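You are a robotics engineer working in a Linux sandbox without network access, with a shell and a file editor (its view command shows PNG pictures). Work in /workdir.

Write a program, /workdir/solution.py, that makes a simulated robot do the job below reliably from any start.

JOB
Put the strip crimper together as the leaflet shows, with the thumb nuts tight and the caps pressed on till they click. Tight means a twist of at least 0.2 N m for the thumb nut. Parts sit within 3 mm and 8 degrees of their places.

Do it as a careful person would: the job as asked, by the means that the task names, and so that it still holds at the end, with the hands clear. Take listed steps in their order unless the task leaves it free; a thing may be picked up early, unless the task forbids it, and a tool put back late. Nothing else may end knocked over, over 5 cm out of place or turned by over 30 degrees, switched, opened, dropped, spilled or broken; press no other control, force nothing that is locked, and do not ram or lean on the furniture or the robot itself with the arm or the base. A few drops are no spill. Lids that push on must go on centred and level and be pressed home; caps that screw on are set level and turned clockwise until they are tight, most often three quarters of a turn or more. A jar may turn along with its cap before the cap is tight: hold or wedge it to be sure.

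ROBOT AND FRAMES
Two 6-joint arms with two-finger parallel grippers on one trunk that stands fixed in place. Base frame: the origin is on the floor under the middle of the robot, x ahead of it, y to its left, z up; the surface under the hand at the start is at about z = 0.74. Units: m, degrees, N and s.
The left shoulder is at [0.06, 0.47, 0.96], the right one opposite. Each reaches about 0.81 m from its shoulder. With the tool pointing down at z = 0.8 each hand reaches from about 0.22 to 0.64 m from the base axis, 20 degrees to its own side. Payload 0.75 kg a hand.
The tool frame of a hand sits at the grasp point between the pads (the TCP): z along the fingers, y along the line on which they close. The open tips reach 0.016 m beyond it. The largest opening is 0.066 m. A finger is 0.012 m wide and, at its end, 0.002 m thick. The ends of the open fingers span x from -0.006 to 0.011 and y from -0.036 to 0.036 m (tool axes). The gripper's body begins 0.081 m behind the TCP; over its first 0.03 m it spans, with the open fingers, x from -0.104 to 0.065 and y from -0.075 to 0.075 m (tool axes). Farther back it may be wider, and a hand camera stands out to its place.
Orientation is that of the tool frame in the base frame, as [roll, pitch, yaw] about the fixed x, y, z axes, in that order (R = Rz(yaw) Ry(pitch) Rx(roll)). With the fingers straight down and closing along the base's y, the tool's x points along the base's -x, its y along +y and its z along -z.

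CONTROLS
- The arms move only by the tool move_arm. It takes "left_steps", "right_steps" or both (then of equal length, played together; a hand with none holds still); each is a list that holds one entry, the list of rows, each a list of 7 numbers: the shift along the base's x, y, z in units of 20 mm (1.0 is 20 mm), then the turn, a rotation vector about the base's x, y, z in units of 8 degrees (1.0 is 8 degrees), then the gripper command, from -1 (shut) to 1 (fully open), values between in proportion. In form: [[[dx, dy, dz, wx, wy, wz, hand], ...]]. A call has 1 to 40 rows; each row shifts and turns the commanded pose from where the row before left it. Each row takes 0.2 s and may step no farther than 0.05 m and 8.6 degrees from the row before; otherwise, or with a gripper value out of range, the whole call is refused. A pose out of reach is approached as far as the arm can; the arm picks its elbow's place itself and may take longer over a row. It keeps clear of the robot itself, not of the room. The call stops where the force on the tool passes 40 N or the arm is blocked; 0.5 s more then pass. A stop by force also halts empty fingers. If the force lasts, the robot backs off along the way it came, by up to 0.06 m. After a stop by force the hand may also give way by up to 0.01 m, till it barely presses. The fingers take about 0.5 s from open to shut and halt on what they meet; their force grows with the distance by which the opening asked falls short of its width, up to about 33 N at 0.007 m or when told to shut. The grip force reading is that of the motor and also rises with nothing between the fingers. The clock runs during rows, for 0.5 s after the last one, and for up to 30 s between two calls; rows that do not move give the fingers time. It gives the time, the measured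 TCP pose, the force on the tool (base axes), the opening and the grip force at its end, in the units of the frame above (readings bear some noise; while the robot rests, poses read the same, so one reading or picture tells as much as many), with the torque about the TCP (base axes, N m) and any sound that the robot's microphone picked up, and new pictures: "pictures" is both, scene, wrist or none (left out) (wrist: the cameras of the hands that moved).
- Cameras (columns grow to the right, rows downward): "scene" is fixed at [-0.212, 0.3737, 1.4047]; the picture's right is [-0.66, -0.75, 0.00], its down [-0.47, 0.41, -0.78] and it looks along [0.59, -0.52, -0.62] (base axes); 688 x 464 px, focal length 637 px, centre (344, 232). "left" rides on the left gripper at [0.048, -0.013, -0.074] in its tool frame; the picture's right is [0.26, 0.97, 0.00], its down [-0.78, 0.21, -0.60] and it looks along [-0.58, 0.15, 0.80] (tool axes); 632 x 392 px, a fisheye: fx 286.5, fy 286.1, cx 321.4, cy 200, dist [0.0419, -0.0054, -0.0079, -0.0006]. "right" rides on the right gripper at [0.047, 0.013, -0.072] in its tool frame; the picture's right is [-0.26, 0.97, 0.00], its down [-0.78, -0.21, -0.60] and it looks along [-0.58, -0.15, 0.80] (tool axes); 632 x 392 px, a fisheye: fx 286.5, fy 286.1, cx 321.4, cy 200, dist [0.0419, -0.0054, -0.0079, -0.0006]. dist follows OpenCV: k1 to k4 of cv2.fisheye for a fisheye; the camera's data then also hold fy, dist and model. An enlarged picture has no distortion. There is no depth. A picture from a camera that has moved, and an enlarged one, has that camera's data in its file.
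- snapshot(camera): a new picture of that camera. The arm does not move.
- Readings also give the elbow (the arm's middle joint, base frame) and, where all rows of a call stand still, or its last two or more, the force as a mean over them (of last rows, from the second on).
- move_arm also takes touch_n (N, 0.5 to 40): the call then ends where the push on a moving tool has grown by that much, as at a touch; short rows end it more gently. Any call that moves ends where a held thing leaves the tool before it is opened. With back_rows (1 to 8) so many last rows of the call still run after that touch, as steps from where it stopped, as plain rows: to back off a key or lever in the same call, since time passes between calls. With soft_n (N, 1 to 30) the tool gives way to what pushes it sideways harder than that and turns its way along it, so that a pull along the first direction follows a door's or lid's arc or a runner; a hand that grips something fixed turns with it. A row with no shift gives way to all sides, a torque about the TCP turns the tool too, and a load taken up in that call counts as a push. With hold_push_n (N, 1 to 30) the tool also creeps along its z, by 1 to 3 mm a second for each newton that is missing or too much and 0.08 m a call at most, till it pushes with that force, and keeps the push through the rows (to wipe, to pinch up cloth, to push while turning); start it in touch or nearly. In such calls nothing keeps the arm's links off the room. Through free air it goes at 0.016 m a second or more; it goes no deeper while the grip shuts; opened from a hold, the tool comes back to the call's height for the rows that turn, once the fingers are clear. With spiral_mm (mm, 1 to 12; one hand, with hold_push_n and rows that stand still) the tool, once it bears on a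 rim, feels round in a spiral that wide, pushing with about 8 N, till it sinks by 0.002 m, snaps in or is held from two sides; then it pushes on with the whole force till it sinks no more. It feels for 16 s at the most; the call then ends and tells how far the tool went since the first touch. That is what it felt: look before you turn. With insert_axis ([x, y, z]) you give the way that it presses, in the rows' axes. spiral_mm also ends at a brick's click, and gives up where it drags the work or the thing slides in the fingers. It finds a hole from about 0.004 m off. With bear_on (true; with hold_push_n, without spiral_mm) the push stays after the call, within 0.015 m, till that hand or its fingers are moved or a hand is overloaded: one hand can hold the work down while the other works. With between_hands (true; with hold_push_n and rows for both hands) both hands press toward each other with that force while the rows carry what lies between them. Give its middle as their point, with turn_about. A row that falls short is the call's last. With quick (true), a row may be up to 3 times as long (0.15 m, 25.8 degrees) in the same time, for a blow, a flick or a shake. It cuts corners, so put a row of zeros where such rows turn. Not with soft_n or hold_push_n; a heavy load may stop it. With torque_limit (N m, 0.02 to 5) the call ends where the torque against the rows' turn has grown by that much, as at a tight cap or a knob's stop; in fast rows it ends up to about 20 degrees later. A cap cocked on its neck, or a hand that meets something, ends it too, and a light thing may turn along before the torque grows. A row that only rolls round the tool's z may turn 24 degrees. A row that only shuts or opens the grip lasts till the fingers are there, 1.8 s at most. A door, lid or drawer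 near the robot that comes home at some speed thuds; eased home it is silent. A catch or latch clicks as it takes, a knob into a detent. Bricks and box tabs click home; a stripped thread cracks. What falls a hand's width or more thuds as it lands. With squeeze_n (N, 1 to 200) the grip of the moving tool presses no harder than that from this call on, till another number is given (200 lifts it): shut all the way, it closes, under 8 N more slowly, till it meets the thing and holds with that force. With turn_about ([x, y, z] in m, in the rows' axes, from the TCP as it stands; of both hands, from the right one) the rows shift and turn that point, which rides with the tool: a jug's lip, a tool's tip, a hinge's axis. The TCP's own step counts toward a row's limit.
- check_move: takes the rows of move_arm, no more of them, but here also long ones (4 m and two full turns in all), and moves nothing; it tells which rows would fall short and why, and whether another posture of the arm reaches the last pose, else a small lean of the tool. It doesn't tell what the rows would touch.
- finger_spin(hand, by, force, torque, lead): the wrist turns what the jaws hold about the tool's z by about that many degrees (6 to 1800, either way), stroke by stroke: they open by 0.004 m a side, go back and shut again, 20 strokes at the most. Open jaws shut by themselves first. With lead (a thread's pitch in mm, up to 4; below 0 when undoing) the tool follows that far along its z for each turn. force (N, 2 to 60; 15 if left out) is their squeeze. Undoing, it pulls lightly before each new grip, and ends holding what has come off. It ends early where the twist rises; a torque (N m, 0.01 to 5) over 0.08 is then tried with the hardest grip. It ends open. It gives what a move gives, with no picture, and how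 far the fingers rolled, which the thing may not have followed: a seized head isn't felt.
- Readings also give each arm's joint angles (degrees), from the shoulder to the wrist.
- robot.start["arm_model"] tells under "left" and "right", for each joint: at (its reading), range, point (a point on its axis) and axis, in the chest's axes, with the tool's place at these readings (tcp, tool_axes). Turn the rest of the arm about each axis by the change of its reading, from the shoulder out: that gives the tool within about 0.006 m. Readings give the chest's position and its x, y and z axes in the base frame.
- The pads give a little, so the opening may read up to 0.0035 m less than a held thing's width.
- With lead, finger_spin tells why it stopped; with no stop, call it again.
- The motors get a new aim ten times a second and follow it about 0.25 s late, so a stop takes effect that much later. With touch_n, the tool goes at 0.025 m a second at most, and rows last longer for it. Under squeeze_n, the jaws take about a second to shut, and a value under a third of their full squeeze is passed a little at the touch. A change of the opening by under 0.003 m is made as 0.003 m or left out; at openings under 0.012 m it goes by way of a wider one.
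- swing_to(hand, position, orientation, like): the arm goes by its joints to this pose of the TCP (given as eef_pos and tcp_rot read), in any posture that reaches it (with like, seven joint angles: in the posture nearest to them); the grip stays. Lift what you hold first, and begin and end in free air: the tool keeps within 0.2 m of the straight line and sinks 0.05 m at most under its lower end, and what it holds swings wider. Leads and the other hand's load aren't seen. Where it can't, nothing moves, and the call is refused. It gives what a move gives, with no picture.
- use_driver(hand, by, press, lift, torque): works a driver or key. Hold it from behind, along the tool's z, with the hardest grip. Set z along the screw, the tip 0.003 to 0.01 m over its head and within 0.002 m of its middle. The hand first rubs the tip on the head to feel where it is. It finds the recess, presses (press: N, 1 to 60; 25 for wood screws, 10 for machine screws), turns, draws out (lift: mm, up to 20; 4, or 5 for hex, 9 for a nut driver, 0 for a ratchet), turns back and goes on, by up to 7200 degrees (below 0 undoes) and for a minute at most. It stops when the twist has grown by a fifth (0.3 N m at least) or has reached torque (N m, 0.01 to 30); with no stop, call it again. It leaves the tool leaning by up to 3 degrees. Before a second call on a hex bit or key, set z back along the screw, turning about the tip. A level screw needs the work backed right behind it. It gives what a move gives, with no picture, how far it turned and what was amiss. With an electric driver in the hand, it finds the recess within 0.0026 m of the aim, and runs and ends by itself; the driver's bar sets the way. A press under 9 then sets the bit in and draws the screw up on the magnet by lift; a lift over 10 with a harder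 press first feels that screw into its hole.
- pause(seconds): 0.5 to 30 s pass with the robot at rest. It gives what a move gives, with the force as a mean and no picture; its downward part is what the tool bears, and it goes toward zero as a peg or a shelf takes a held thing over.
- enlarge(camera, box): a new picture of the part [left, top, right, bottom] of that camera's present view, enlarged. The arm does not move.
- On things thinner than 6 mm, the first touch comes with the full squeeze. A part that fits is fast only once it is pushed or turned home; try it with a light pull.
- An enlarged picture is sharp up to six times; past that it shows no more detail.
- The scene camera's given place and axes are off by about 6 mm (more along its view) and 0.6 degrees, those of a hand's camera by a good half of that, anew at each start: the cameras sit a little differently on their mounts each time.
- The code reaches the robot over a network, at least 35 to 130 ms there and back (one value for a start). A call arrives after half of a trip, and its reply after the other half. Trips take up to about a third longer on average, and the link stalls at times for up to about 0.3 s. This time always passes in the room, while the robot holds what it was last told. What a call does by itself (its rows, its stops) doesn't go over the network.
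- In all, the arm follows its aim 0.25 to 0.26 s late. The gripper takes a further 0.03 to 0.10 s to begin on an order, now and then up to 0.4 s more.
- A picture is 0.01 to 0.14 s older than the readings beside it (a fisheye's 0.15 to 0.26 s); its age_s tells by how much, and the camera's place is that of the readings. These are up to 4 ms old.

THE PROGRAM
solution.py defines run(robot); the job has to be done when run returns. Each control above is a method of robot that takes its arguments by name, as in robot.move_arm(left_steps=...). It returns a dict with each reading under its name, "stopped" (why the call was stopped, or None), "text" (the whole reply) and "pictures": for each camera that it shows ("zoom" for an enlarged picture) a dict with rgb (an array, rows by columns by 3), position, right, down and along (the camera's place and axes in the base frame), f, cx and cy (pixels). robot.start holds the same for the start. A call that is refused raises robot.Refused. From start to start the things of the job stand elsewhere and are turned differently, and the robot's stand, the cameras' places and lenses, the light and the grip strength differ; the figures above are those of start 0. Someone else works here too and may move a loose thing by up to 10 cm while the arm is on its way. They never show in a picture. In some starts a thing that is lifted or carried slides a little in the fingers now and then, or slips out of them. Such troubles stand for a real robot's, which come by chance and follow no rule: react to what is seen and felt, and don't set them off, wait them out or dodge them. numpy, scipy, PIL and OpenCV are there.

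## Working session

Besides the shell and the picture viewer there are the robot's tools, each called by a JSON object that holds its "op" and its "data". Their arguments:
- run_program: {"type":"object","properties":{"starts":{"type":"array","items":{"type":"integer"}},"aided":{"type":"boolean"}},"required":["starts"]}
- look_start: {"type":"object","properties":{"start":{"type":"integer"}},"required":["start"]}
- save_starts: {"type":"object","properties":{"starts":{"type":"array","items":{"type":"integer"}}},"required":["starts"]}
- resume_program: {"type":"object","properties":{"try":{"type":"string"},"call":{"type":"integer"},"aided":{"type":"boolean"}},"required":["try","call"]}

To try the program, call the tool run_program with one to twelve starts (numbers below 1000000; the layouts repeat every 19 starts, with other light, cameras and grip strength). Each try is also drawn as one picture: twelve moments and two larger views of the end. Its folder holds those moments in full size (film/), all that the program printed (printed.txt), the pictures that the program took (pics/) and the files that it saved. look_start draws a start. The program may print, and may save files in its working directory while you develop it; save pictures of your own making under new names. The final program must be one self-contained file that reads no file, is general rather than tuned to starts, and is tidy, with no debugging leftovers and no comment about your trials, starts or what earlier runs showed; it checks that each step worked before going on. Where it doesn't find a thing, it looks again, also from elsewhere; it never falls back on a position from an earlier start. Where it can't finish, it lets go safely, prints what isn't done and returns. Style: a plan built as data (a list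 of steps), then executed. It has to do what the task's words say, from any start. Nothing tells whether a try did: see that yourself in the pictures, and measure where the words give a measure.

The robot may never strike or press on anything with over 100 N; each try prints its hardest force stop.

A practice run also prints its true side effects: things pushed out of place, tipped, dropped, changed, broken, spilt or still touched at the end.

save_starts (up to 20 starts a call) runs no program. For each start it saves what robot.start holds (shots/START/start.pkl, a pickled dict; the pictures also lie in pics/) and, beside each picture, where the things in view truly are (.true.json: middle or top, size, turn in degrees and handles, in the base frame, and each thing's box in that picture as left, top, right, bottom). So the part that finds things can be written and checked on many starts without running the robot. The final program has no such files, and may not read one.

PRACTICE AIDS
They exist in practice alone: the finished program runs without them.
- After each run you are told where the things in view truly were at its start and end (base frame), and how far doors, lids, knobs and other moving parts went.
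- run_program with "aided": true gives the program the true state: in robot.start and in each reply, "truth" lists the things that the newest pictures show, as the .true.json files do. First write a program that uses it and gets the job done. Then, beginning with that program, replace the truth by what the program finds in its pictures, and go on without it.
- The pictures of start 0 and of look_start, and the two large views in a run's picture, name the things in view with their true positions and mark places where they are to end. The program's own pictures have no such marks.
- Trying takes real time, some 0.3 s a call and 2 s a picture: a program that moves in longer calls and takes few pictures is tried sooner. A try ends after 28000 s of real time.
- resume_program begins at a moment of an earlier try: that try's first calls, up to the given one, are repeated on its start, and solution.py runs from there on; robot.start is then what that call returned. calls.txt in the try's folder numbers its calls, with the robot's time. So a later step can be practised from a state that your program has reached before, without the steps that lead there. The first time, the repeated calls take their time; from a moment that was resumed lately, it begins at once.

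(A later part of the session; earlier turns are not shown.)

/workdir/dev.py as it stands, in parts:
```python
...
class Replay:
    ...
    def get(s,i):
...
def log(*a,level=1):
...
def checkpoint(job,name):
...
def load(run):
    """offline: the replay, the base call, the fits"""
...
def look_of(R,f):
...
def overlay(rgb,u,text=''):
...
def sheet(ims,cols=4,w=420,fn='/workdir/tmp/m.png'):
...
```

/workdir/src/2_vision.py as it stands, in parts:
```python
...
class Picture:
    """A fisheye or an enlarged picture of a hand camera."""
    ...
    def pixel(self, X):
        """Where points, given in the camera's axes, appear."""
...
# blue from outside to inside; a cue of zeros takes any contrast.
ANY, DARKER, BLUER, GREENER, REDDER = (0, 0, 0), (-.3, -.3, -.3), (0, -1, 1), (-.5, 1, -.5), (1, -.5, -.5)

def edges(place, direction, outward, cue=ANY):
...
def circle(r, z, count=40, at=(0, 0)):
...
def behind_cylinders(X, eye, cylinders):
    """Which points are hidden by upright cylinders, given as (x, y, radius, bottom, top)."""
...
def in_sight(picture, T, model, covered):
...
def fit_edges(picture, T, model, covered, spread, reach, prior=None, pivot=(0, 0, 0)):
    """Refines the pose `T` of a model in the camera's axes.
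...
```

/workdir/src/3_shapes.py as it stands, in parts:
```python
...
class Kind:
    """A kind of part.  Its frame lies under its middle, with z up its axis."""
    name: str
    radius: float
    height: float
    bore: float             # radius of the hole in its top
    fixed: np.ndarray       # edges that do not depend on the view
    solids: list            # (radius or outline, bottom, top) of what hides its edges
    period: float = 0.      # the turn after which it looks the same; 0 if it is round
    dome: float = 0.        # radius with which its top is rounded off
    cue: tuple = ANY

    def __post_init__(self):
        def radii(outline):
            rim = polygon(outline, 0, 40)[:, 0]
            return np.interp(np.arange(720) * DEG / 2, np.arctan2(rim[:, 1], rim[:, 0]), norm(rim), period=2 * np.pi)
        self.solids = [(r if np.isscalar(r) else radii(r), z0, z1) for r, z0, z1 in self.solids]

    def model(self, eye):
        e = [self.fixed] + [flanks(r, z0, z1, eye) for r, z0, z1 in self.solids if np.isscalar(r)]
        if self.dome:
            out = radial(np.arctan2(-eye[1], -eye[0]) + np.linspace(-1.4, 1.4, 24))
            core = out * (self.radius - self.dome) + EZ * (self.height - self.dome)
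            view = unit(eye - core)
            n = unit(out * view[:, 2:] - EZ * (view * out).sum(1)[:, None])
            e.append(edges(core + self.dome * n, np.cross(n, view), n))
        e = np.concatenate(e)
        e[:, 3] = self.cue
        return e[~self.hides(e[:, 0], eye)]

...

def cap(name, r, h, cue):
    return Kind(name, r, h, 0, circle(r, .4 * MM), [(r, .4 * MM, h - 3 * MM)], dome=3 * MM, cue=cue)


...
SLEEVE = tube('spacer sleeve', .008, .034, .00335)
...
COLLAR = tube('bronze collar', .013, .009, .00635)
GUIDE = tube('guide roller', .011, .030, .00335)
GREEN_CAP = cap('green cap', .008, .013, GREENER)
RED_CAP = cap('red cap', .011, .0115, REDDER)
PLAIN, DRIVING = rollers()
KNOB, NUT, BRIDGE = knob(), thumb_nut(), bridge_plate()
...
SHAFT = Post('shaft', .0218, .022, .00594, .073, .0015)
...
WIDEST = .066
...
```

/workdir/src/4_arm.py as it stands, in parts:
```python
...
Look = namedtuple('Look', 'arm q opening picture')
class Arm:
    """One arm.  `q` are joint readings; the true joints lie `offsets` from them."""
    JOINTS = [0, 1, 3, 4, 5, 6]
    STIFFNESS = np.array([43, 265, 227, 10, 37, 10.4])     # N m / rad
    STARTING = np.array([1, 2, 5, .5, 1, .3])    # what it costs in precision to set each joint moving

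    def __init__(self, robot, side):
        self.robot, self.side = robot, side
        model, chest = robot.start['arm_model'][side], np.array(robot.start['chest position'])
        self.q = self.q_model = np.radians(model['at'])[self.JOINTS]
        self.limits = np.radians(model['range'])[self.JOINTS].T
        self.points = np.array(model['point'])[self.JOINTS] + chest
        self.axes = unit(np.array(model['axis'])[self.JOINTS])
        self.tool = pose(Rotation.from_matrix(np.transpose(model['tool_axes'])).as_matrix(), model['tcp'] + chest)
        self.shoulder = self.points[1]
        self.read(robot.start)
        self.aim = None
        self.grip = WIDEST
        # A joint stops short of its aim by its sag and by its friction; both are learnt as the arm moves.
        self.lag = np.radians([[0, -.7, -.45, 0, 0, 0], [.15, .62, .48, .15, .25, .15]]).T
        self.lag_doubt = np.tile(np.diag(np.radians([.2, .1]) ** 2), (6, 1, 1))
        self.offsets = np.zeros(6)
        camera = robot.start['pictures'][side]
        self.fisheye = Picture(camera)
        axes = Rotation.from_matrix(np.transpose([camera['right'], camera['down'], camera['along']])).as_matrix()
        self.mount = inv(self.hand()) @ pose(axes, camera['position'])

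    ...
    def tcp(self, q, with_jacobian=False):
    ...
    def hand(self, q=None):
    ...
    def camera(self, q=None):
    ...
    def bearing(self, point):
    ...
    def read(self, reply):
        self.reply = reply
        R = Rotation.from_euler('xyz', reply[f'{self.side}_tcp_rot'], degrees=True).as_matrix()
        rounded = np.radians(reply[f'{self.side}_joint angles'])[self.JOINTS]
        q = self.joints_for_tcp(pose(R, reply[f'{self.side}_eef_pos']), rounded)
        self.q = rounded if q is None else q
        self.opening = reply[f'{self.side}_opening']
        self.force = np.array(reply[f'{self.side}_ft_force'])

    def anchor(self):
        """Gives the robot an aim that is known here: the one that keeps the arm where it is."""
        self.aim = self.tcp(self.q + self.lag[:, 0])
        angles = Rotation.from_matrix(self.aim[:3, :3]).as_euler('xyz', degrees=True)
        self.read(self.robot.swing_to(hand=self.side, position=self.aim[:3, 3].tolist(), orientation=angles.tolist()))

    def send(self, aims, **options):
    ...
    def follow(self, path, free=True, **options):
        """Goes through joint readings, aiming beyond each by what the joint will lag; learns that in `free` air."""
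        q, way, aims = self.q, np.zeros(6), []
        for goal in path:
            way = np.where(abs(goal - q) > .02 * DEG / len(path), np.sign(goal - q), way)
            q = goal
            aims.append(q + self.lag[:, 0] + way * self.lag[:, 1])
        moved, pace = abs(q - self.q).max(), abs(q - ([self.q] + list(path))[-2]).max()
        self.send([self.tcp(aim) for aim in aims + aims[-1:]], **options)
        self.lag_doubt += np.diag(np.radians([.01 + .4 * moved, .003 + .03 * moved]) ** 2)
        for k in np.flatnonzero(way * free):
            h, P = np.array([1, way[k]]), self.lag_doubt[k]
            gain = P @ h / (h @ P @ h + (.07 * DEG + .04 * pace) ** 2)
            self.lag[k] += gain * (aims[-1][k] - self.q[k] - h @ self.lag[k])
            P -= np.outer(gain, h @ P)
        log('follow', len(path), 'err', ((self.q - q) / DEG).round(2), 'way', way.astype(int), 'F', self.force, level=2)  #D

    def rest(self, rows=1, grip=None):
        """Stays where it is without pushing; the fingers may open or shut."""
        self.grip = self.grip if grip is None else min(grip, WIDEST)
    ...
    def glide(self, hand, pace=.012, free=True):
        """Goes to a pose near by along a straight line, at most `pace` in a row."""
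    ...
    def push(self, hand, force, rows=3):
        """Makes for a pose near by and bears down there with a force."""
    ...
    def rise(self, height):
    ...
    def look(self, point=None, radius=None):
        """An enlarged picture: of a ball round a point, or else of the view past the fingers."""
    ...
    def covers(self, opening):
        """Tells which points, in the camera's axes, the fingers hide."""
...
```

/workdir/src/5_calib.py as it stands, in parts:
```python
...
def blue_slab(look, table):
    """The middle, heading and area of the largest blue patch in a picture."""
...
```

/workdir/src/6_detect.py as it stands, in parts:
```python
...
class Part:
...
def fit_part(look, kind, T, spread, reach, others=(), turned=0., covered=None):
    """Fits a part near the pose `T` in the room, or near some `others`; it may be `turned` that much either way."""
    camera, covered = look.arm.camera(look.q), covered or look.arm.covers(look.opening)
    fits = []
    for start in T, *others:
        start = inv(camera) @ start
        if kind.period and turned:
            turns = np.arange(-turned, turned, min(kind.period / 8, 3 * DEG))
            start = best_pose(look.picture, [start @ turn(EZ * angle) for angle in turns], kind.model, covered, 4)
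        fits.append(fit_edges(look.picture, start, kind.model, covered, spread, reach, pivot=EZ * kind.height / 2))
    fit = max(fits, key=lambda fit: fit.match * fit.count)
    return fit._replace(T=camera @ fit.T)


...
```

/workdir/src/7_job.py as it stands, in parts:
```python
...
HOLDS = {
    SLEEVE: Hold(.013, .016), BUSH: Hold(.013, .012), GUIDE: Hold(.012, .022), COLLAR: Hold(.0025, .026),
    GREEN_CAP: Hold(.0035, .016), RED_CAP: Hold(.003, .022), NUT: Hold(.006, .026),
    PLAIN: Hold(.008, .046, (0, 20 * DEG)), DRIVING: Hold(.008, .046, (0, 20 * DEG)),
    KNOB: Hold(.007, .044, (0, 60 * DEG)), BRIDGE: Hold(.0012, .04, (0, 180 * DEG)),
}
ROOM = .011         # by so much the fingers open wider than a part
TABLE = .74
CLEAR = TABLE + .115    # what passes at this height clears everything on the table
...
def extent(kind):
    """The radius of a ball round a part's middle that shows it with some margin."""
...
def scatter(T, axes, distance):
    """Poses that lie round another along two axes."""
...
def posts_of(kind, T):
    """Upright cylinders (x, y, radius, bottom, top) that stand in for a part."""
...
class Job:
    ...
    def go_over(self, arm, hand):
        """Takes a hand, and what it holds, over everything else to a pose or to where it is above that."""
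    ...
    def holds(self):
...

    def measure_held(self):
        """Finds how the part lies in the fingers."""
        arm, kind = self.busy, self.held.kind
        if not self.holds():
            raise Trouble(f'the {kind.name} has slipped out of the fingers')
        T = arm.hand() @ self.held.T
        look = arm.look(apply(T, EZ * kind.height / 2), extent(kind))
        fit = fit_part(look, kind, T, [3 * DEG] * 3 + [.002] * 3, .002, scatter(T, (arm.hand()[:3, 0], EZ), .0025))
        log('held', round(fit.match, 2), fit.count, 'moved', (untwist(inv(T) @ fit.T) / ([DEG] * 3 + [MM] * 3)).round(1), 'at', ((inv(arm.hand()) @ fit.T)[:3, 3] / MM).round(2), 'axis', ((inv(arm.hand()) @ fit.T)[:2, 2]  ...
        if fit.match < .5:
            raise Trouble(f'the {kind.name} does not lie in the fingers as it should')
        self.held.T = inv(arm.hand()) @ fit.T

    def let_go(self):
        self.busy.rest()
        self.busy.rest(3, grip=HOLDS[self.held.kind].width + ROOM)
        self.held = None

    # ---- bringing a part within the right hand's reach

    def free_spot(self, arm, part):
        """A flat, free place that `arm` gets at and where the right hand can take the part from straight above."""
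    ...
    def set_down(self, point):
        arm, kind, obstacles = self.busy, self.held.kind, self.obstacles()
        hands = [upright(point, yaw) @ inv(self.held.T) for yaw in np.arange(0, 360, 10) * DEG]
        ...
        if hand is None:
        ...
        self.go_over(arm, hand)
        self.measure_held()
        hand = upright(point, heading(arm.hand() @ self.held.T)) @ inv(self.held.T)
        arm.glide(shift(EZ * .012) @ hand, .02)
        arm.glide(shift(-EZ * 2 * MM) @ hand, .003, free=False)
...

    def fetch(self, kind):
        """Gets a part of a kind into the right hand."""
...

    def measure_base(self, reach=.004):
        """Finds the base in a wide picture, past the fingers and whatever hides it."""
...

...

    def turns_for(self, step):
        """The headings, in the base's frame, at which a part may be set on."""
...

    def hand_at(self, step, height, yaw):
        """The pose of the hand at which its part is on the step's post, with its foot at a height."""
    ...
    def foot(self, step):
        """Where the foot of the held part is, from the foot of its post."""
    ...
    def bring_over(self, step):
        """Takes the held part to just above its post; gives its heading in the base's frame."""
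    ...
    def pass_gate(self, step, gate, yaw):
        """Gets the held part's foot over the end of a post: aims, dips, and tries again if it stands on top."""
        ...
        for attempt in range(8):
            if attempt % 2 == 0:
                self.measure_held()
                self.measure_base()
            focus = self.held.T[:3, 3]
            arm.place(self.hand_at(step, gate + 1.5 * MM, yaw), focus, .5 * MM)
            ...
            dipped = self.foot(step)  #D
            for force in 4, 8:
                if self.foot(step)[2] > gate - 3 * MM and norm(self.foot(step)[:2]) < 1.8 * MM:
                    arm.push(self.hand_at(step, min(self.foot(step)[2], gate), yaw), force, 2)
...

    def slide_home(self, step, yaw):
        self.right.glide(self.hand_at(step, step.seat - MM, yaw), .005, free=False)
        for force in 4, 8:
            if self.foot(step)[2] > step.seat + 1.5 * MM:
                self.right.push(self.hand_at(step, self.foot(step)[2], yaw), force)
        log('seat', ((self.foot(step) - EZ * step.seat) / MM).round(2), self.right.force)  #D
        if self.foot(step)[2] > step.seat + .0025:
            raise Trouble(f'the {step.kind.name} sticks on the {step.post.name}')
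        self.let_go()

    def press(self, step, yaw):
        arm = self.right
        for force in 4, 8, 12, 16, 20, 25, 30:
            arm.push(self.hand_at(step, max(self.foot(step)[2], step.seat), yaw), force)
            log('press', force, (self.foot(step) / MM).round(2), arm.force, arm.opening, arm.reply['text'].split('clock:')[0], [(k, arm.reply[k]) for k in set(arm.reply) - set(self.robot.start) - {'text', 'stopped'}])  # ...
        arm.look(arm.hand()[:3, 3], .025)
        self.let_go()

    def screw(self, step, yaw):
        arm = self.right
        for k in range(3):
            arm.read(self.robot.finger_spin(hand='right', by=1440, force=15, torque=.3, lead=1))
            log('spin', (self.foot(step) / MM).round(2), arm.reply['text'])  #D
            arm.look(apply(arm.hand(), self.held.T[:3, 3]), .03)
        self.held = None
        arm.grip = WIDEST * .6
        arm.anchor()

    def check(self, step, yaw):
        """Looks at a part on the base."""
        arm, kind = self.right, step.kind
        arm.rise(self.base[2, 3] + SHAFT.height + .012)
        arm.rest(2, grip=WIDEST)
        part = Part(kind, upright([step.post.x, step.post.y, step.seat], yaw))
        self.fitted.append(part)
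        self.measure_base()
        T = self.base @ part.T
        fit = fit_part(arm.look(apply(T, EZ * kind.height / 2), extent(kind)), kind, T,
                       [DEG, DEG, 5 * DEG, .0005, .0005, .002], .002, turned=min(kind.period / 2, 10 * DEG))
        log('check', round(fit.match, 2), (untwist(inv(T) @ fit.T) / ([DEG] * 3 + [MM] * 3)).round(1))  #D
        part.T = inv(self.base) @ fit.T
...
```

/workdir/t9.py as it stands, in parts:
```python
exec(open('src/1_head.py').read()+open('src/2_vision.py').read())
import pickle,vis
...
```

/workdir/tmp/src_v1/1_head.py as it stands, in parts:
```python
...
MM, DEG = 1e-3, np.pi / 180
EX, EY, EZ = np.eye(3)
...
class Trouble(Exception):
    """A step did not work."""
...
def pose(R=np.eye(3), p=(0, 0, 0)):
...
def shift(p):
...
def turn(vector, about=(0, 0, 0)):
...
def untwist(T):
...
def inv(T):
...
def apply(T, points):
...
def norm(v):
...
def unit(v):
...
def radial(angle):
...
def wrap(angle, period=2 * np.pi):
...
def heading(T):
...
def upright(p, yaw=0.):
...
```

View /workdir/tmp/m.png

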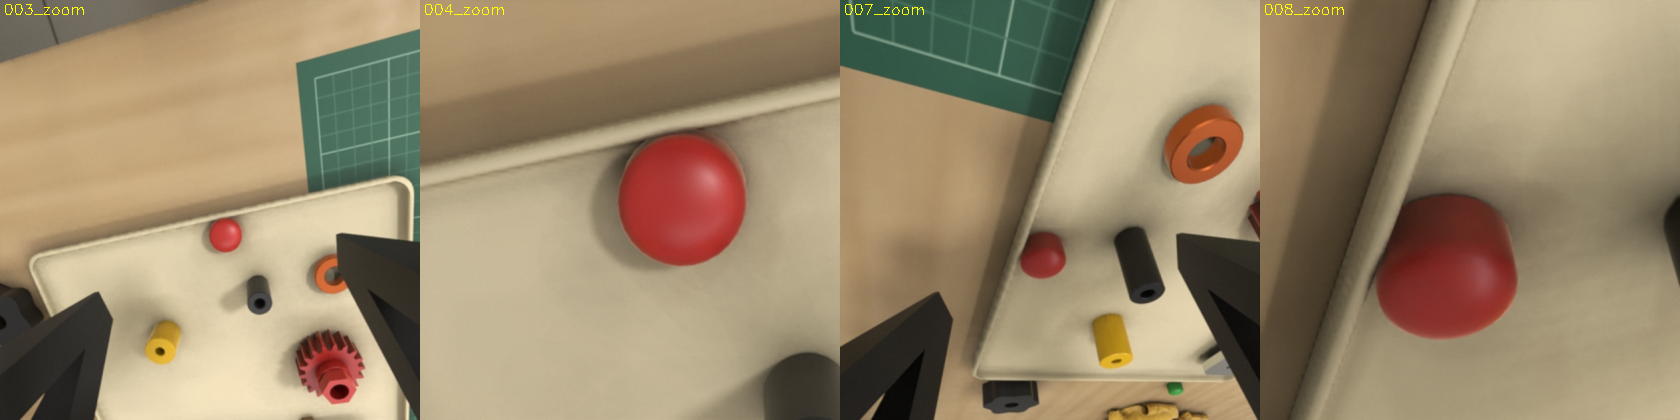

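```bash
cd /workdir; python3 - <<'E'
def sub(fn,a,b,cnt=1):
    s=open(fn).read();assert a in s,(fn,a);open(fn,'w').write(s.replace(a,b,cnt))
S='src/3_shapes.py'
sub('src/2_vision.py',"ANY, DARKER, BLUER, GREENER, REDDER = (0, 0, 0), (-.3, -.3, -.3), (0, -1, 1), (-.5, 1, -.5), (1, -.5, -.5)","ANY, DARKER, BLUER = (0, 0, 0), (-.3, -.3, -.3), (0, -1, 1)")
sub(S,"    dome: float = 0.        # radius with which its top is rounded off\n    cue: tuple = ANY\n","    dome: float = 0.        # the height of its rounded top\n    clarity: float = 1.     # the share of its edges that stand out; glossy sides mirror what is round them\n")
sub(S,"        e[:, 3] = self.cue\n","")
s=open(S).read();a=s.index("            out = radial(np.arctan2(-eye");b=s.index("        e = np.concatenate(e)\n        return e[~self.hides")
s=s[:a]+"""            centre, size = EZ * (self.height - self.dome), np.array([self.radius, self.radius, self.dome])
            view = (eye - centre) / size
            side = unit(np.cross(view, EZ))
            axes = np.array([side, np.cross(side, unit(view)), unit(view)])
            rim = (radial(np.linspace(.1, np.pi - .1, 30)) * np.sqrt(1 - norm(view) ** -2) + EZ / norm(view)) @ axes
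            e.append(edges(centre + rim * size, np.cross(rim, view) * size, rim * size))
"""+s[b:];open(S,'w').write(s)
sub(S,"def cap(name, r, h, cue):\n    return Kind(name, r, h, 0, circle(r, .4 * MM), [(r, .4 * MM, h - 3 * MM)], dome=3 * MM, cue=cue)","def cap(name, r, h, dome):\n    return Kind(name, r, h, 0, circle(r, 0, 60), [(r, 0, h - dome)], dome=dome, clarity=.8)")
sub(S,".013, GREENER)",".013, .004)")
sub(S,".0115, REDDER)",".014, .005)")
sub('src/6_detect.py',"return fit._replace(T=camera @ fit.T)","return fit._replace(T=camera @ fit.T, match=min(fit.match / kind.clarity, 1))")
E
cat > t20.py <<'E'
import dev,sys,numpy as np,cv2
R,base,fits=dev.load('016_start16');globals().update(dev.G)
arm=Arm(R,'right');looks=[]
for i,(n,kw,r) in enumerate(R.log):
    if n=='enlarge': looks.append(Look(arm,arm.q,arm.opening,Picture(R.get(i)['pictures']['zoom'])))
    elif n!='start': arm.read(r)
ims=[]
def draw(look,kind,T):
    T=inv(look.arm.camera(look.q))@T;return dev.overlay(look.picture.rgb,look.picture.pixel(apply(T,in_sight(look.picture,T,kind.model,nothing)[:,0])))
for wide,zoom in (looks[:2],looks[2:]):
    out={}
    for kind,p in (SLEEVE,[.355,-.547,.744]),(GUIDE,[.38,-.622,.744]),(COLLAR,[.355,-.495,.744]):
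        T=upright(p);f=fit_part(wide,kind,T,[3*DEG]*3+[.006]*3,.004,[shift([x,y,0])@T for x in np.arange(-.02,.021,.005) for y in np.arange(-.02,.021,.005)]);out[kind]=f.T
        print(kind.name,round(f.match,2),f.T[:3,3]-p,f.T[:2,2]/DEG)
    T=pose(out[SLEEVE][:3,:3],out[SLEEVE][:3,3]+[-.041,-.015,0])
    for r,hc,d in (.011,.009,.004),(.011,.009,.005),(.011,.009,.0055),(.011,.010,.004),(.011,.008,.0055):
        k=cap('x',r,hc+d,d);f=fit_part(zoom,k,T,[.3*DEG]*3+[.006]*3,.003,scatter(T,(EX,EY),.002));print(r,hc,d,round(f.match*.8,2),(inv(T)@f.T)[:3,3]/MM)
        if d==.005: ims.append(draw(zoom,k,f.T))
R,base,fits=dev.load('015_start5')
for c in 29,31,33,420,431,441,448,451,470:
    f=[f for f in fits if f['call']==c and f.get('kind')=='green cap'][0];look=dev.look_of(R,f);T=f['world']
    g=fit_part(look,GREEN_CAP,T,[.5*DEG]*3+[.003]*3,.002);print(c,round(g.match,2),g.count,(g.T-T)[:3,3]/MM,(inv(look.arm.hand())@g.T)[:3,3]/MM,g.T[2,3])
    if c in(441,451): ims.append(draw(look,GREEN_CAP,g.T))
dev.sheet(ims)
E
python3 t20.py
```

```text
spacer sleeve 0.82 [ 0.0001  0.0081 -0.0031] [ 1.4969 -1.5253]
guide roller 0.71 [-0.0029  0.0066 -0.0049] [ 1.5038 -1.1168]
bronze collar 0.74 [ 0.0017  0.0085 -0.0008] [ 0.5338 -1.5972]
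0.011 0.009 0.004 0.79 [-1.3805  1.3025  1.0487]
0.011 0.009 0.005 0.79 [-1.3971  1.3057  1.0077]
0.011 0.009 0.0055 0.79 [-1.3721  1.297   0.8413]
0.011 0.01 0.004 0.8 [-0.6802  1.1415 -2.5908]
0.011 0.008 0.0055 0.8 [-1.5096  1.3607  2.318 ]
spacer sleeve 0.78 [ 0.0006 -0.0147 -0.    ] [0.8828 0.5043]
guide roller 0.78 [-0.003  -0.0168  0.0011] [0.6351 0.374 ]
bronze collar 0.87 [ 0.0024 -0.0134 -0.0001] [0.6586 1.1036]
0.011 0.009 0.004 0.72 [-1.4135  1.9372  0.6764]
0.011 0.009 0.005 0.8 [-1.6562  2.5496  0.8393]
0.011 0.009 0.0055 0.8 [-1.4949  2.1211  0.3305]
0.011 0.01 0.004 0.74 [-0.917   0.6793 -1.1828]
0.011 0.008 0.0055 0.78 [-2.0702  3.615   2.481 ]
29 1 81 [-0.5479 -1.554  -1.7334] [-34.3503 -89.8312 255.0617] 0.7402666459292722
31 1 78 [ 0.867   0.1205 -2.1   ] [-122.338     6.5829  216.029 ] 0.7399000235162114
33 0.94 81 [-0.1124  0.0231 -1.8299] [-45.0005 106.0836 245.8023] 0.7401701068011826
420 1 79 [-0.6488 -0.1435  3.4963] [ 2.2236  0.1251 26.17  ] 0.7422737796665746
431 1 42 [0.1935 0.165  2.7618] [ 0.2914 -0.1769  2.2913] 0.859592113552845
441 1 80 [-0.3064 -0.2663  3.3488] [ 0.0027  1.0306 26.0832] 0.7427175338361177
448 1 44 [ 0.5713 -0.3473  2.8987] [ 0.4782 -0.1488  0.6642] 0.864923114282163
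451 1 45 [ 0.6172 -0.7479  2.6024] [ 0.4642 -0.2426  0.6194] 0.801126116929757
470 1 79 [-0.1021  0.0985 -0.2975] [-0.2942 -0.7465 56.4591] 0.7863330648445924
```

View /workdir/tmp/m.png

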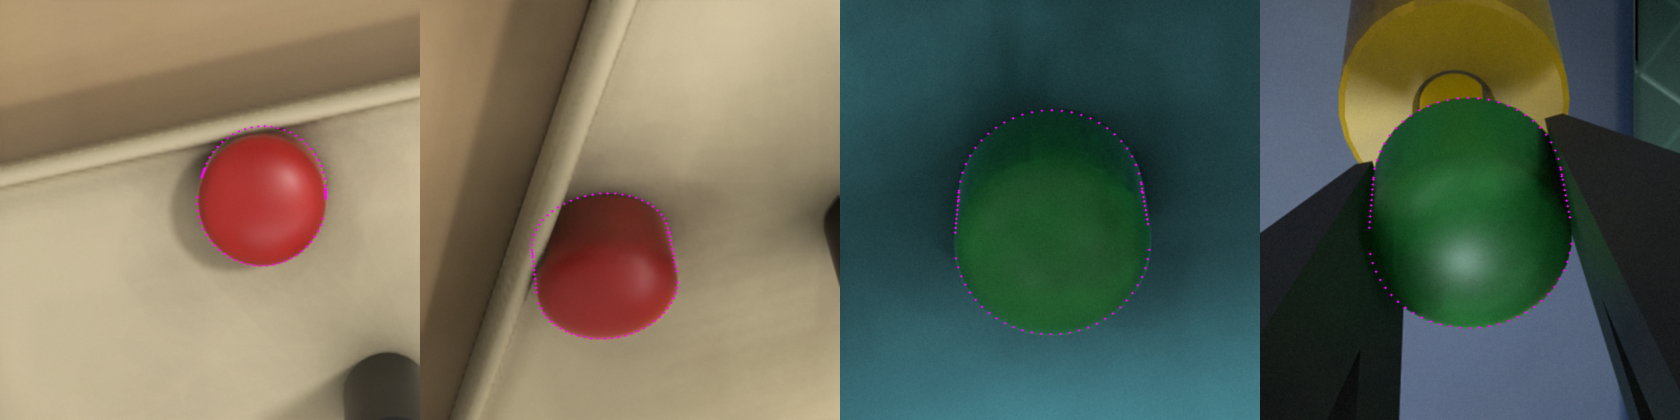

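```bash
cd /workdir; python3 - <<'E'
def sub(fn,a,b,cnt=1):
    s=open(fn).read();assert a in s,(fn,a);open(fn,'w').write(s.replace(a,b,cnt))
def between(fn,a,b,new):
    s=open(fn).read();i=s.index(a);j=s.index(b,i) if b else len(s);open(fn,'w').write(s[:i]+new+s[j:])
sub('src/3_shapes.py',".014, .005)",".0145, .0055)")
sub('src/3_shapes.py',"clarity=.8)","clarity=.85)")
A='src/4_arm.py'
sub(A,"np.array([43, 265, 227, 10, 37, 10.4])","np.array([26, 160, 136, 6, 22, 6])")
sub(A,"        self.read(robot.start)\n","        self.heard = ''\n        self.read(robot.start)\n")
sub(A,"        self.opening = reply[","        self.heard += reply.get('heard') or ''\n        self.opening = reply[")
sub(A,"""        self.read(self.robot.swing_to(hand=self.side, position=self.aim[:3, 3].tolist(), orientation=angles.tolist()))
""","""        self.read(self.robot.swing_to(hand=self.side, position=self.aim[:3, 3].tolist(), orientation=angles.tolist(),
                                      like=self.reply[f'{self.side}_joint angles']))
        self.anchored = True

    def back_off(self, distance):
        \"\"\"Draws the hand back along its fingers, wherever the robot's aim has got to, and anchors it there.\"\"\"
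        back = self.hand()[:3, 2] * -distance
        self.send([shift(back * k / 4) @ self.aim for k in (1, 2, 3, 4, 4)])
        self.anchor()
""")
sub(A,"        self.aim = None\n","        self.aim, self.anchored = None, False\n")
sub(A,"                self.aim = self.tcp(self.q + self.lag[:, 0])\n                raise","                self.anchored = False\n                raise")
sub(A,"level=2)  #D\n\n    def rest","level=2)  #D\n        if self.reply.get('heard'): log('heard', self.reply['heard'], self.opening)  #D\n\n    def rest")
J='src/7_job.py'
between(J,"    def measure_held","    def let_go",'''    def measure_held(self):
        """Finds how the part lies in the fingers; it may have slid or turned there."""
        arm, kind = self.busy, self.held.kind
        if not self.holds():
            raise Trouble(f'the {kind.name} has slipped out of the fingers')
        hand, spread = arm.hand(), [3 * DEG] * 3 + [.002] * 3
        T = hand @ self.held.T
        middle = apply(T, EZ * kind.height / 2)
        fit = fit_part(arm.look(middle, extent(kind)), kind, T, spread, .002, scatter(T, hand[:3, [0, 2]].T, .0025))
        if fit.match < .7:
            log('held?', round(fit.match, 2))  #D
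            starts = [hand @ shift([x, 0, z]) @ turn(EY * tilt * DEG) @ self.held.T
                      for x in (-.003, 0, .003) for z in np.arange(-.003, .016, .003) for tilt in (-16, -8, 0, 8, 16)]
            again = fit_part(arm.look(middle, extent(kind) + .012), kind, T, spread, .0025, starts)
            fit = again if again.match > fit.match + .05 else fit
        log('held', round(fit.match, 2), fit.count, 'moved', (untwist(inv(T) @ fit.T) / ([DEG] * 3 + [MM] * 3)).round(1), 'at', ((inv(arm.hand()) @ fit.T)[:3, 3] / MM).round(2), 'axis', ((inv(arm.hand()) @ fit.T)[:2, 2] / DEG).round(1))  #D
        if fit.match < .5:
            raise Trouble(f'the {kind.name} does not lie in the fingers as it should')
        self.held.T = inv(hand) @ fit.T

''')
between(J,"    def measure_base","    def turns_for",'''    def fit_base(self, look, base, spread, reach):
        """Fits the base near a pose, past the fingers and whatever else hides it."""
        camera, fingers = self.right.camera(), self.right.covers(look.opening)
        parts = [(part.kind, base @ part.T) for part in self.fitted]
        parts += [(self.held.kind, self.right.hand() @ self.held.T)] if self.held else []
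        bodies = [(x, y, r + MM, z0 - MM, z1 + .5 * MM) for kind, T in parts for x, y, r, z0, z1 in posts_of(kind, T)]

        def covered(X):
            return fingers(X) | behind_cylinders(apply(camera, X), camera[:3, 3], bodies)
        fit = fit_edges(look.picture, inv(camera) @ base, base_model, covered, spread, reach)
        log('base', round(fit.match, 2), fit.count, (untwist(inv(self.base) @ camera @ fit.T) / ([DEG] * 3 + [MM] * 3)).round(2), 'sd', (np.sqrt(np.diag(np.linalg.inv(fit.info)))[3:] / MM).round(2))  #D
        return fit._replace(T=camera @ fit.T)

    def measure_base(self):
        look = self.right.look(apply(self.right.camera(), [0, 0, .1]), 1)
        fit = self.fit_base(look, self.base, [.15 * DEG, .15 * DEG, DEG, .003, .003, .001], .004)
        if fit.match < .6:
            raise Trouble('the base is not where it was')
        self.base = fit.T

    def find_base(self):
        """Finds the base from high up, also if it has been moved."""
        arm, middle = self.right, self.base[:3, 3]
        for yaw in 0, 50, -50:
            self.go_over(arm, arm.view(middle, .36, arm.bearing(middle) + yaw * DEG))
            look, starts = arm.look(), [self.base]
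            patch, along, _ = blue_slab(look, TABLE)
            if patch is not None:
                middle = np.r_[patch[:2], self.base[2, 3]]
                starts.append(upright(middle, heading(self.base) + wrap(along - heading(self.base), np.pi)))
            fit = max((self.fit_base(look, start, [.15 * DEG, .15 * DEG, 6 * DEG, .02, .02, .002], reach)
                       for start in starts for reach in (.005, .02)), key=lambda fit: fit.match)
            if fit.match > .65:
                self.base = fit.T
                return
        raise Trouble('the base is not to be seen')

''')
sub(J,"""            if attempt % 2 == 0:
                self.measure_held()
                self.measure_base()
""","""            self.measure_held()
            self.measure_base()
""")
sub(J,"for force in 4, 8:\n                if self.foot(step)[2] > gate","for force in 2.5, 5:\n                if self.foot(step)[2] > gate")
between(J,"    def slide_home","\n\ndef run",'''    def slide_home(self, step, yaw):
        self.right.glide(self.hand_at(step, step.seat - MM, yaw), .005, free=False)
        for force in 3, 6:
            if self.foot(step)[2] > step.seat + 1.5 * MM:
                self.right.push(self.hand_at(step, self.foot(step)[2], yaw), force)
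        log('seat', ((self.foot(step) - EZ * step.seat) / MM).round(2), self.right.force)  #D
        if self.foot(step)[2] > step.seat + .0025:
            self.measure_held()
            if self.foot(step)[2] > step.seat + .0025:
                raise Trouble(f'the {step.kind.name} sticks on the {step.post.name}')
        self.let_go()

    def press(self, step, yaw):
        """Presses a cap on, harder and harder, till it clicks."""
        arm = self.right
        for force in 5, 8, 12, 16, 20, 25, 30:
            clicked = 'snap' in arm.heard or 'click' in arm.heard
            arm.push(self.hand_at(step, max(self.foot(step)[2], step.seat), yaw), force)
            log('press', force, (self.foot(step) / MM).round(2), arm.force, arm.heard)  #D
            if clicked:
                return self.let_go()
        raise Trouble(f'the {step.kind.name} does not click')

    def screw(self, step, yaw):
        arm = self.right
        for k in range(5):
            arm.read(self.robot.finger_spin(hand='right', by=1440, force=15, torque=.32, lead=1))
            text = arm.reply['text']  #D
            log('spin', (self.foot(step) / MM).round(2), arm.force, arm.reply['right_moment'], text[:text.index('clock:')], text[text.index('chest axes'):].partition('\\n')[2], [(k, arm.reply[k]) for k in set(arm.reply) - set(self.robot.start) - {'text'}])  #D
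            arm.look(apply(arm.hand(), self.held.T[:3, 3]), .03)
            if arm.reply['stopped'] or 'twist' in text:
                break
        self.held = None
        arm.grip = HOLDS[NUT].width + ROOM
        arm.back_off(.03)

    def seated(self, step, yaw):
        """Looks whether a step's part is in its place, and takes note of it if it is."""
        arm, kind = self.right, step.kind
        T = self.base @ upright([step.post.x, step.post.y, step.seat], yaw)
        fit = fit_part(arm.look(apply(T, EZ * kind.height / 2), extent(kind)), kind, T,
                       [DEG, DEG, 5 * DEG, .001, .001, .002], .002, turned=kind.period / 2 * (kind is not BRIDGE))
        off = untwist(inv(T) @ fit.T)
        log('check', round(fit.match, 2), (off / ([DEG] * 3 + [MM] * 3)).round(1))  #D
        if fit.match > .55 and norm(off[3:]) < .003:
            self.fitted.append(Part(kind, inv(self.base) @ fit.T))
            return True
        return False

    def check(self, step, yaw):
        self.right.rise(self.base[2, 3] + SHAFT.height + .012)
        self.right.rest(2, grip=WIDEST)
        if not self.seated(step, yaw):
            raise Trouble(f'the {step.kind.name} is not in its place')

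    def attempt(self, step):
        if self.held is None:
            self.fetch(step.kind)
        yaw = self.bring_over(step)
        checkpoint(self, 'hover')  #D
        self.right.heard = ''
        for gate in step.gates:
            self.pass_gate(step, gate, yaw)
        getattr(self, step.finish)(step, yaw)
        self.check(step, yaw)

    def recover(self, step):
        """Gets the hand clear and empty after some trouble; tells whether the part is in its place all the same."""
        arm = self.busy
        if not arm.anchored:
            arm.back_off(.02)
        arm.rise(CLEAR)
        if not self.holds():
            self.held = None
            arm.grip = WIDEST
        if arm is self.right:
            self.find_base()
        if self.held:
            self.set_down(self.free_spot(arm, Part(self.held.kind, arm.hand() @ self.held.T)))
        elif arm is self.right:
            self.go_over(arm, arm.view(apply(self.base, [step.post.x, step.post.y, step.seat]), .2, lean=-12 * DEG))
            self.measure_base()
            return self.seated(step, 0)
        return False

    def carry_out(self, step):
        failed = False
        for _ in range(7):
            try:
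                if failed and self.recover(step):
                    return
                return self.attempt(step)
            except (Trouble, self.robot.Refused) as trouble:
                log('TROUBLE', trouble)  #D
                failed = trouble
        raise Trouble(failed)
''')
sub(J,"""            if arm.reply['stopped'] or 'twist' in text:""","""            if arm.reply['stopped'] or self.foot(step)[2] < step.seat - .004:""")
E
python3 lint.py; python3 build.py exp_a.py
```

```text
(no output)
```

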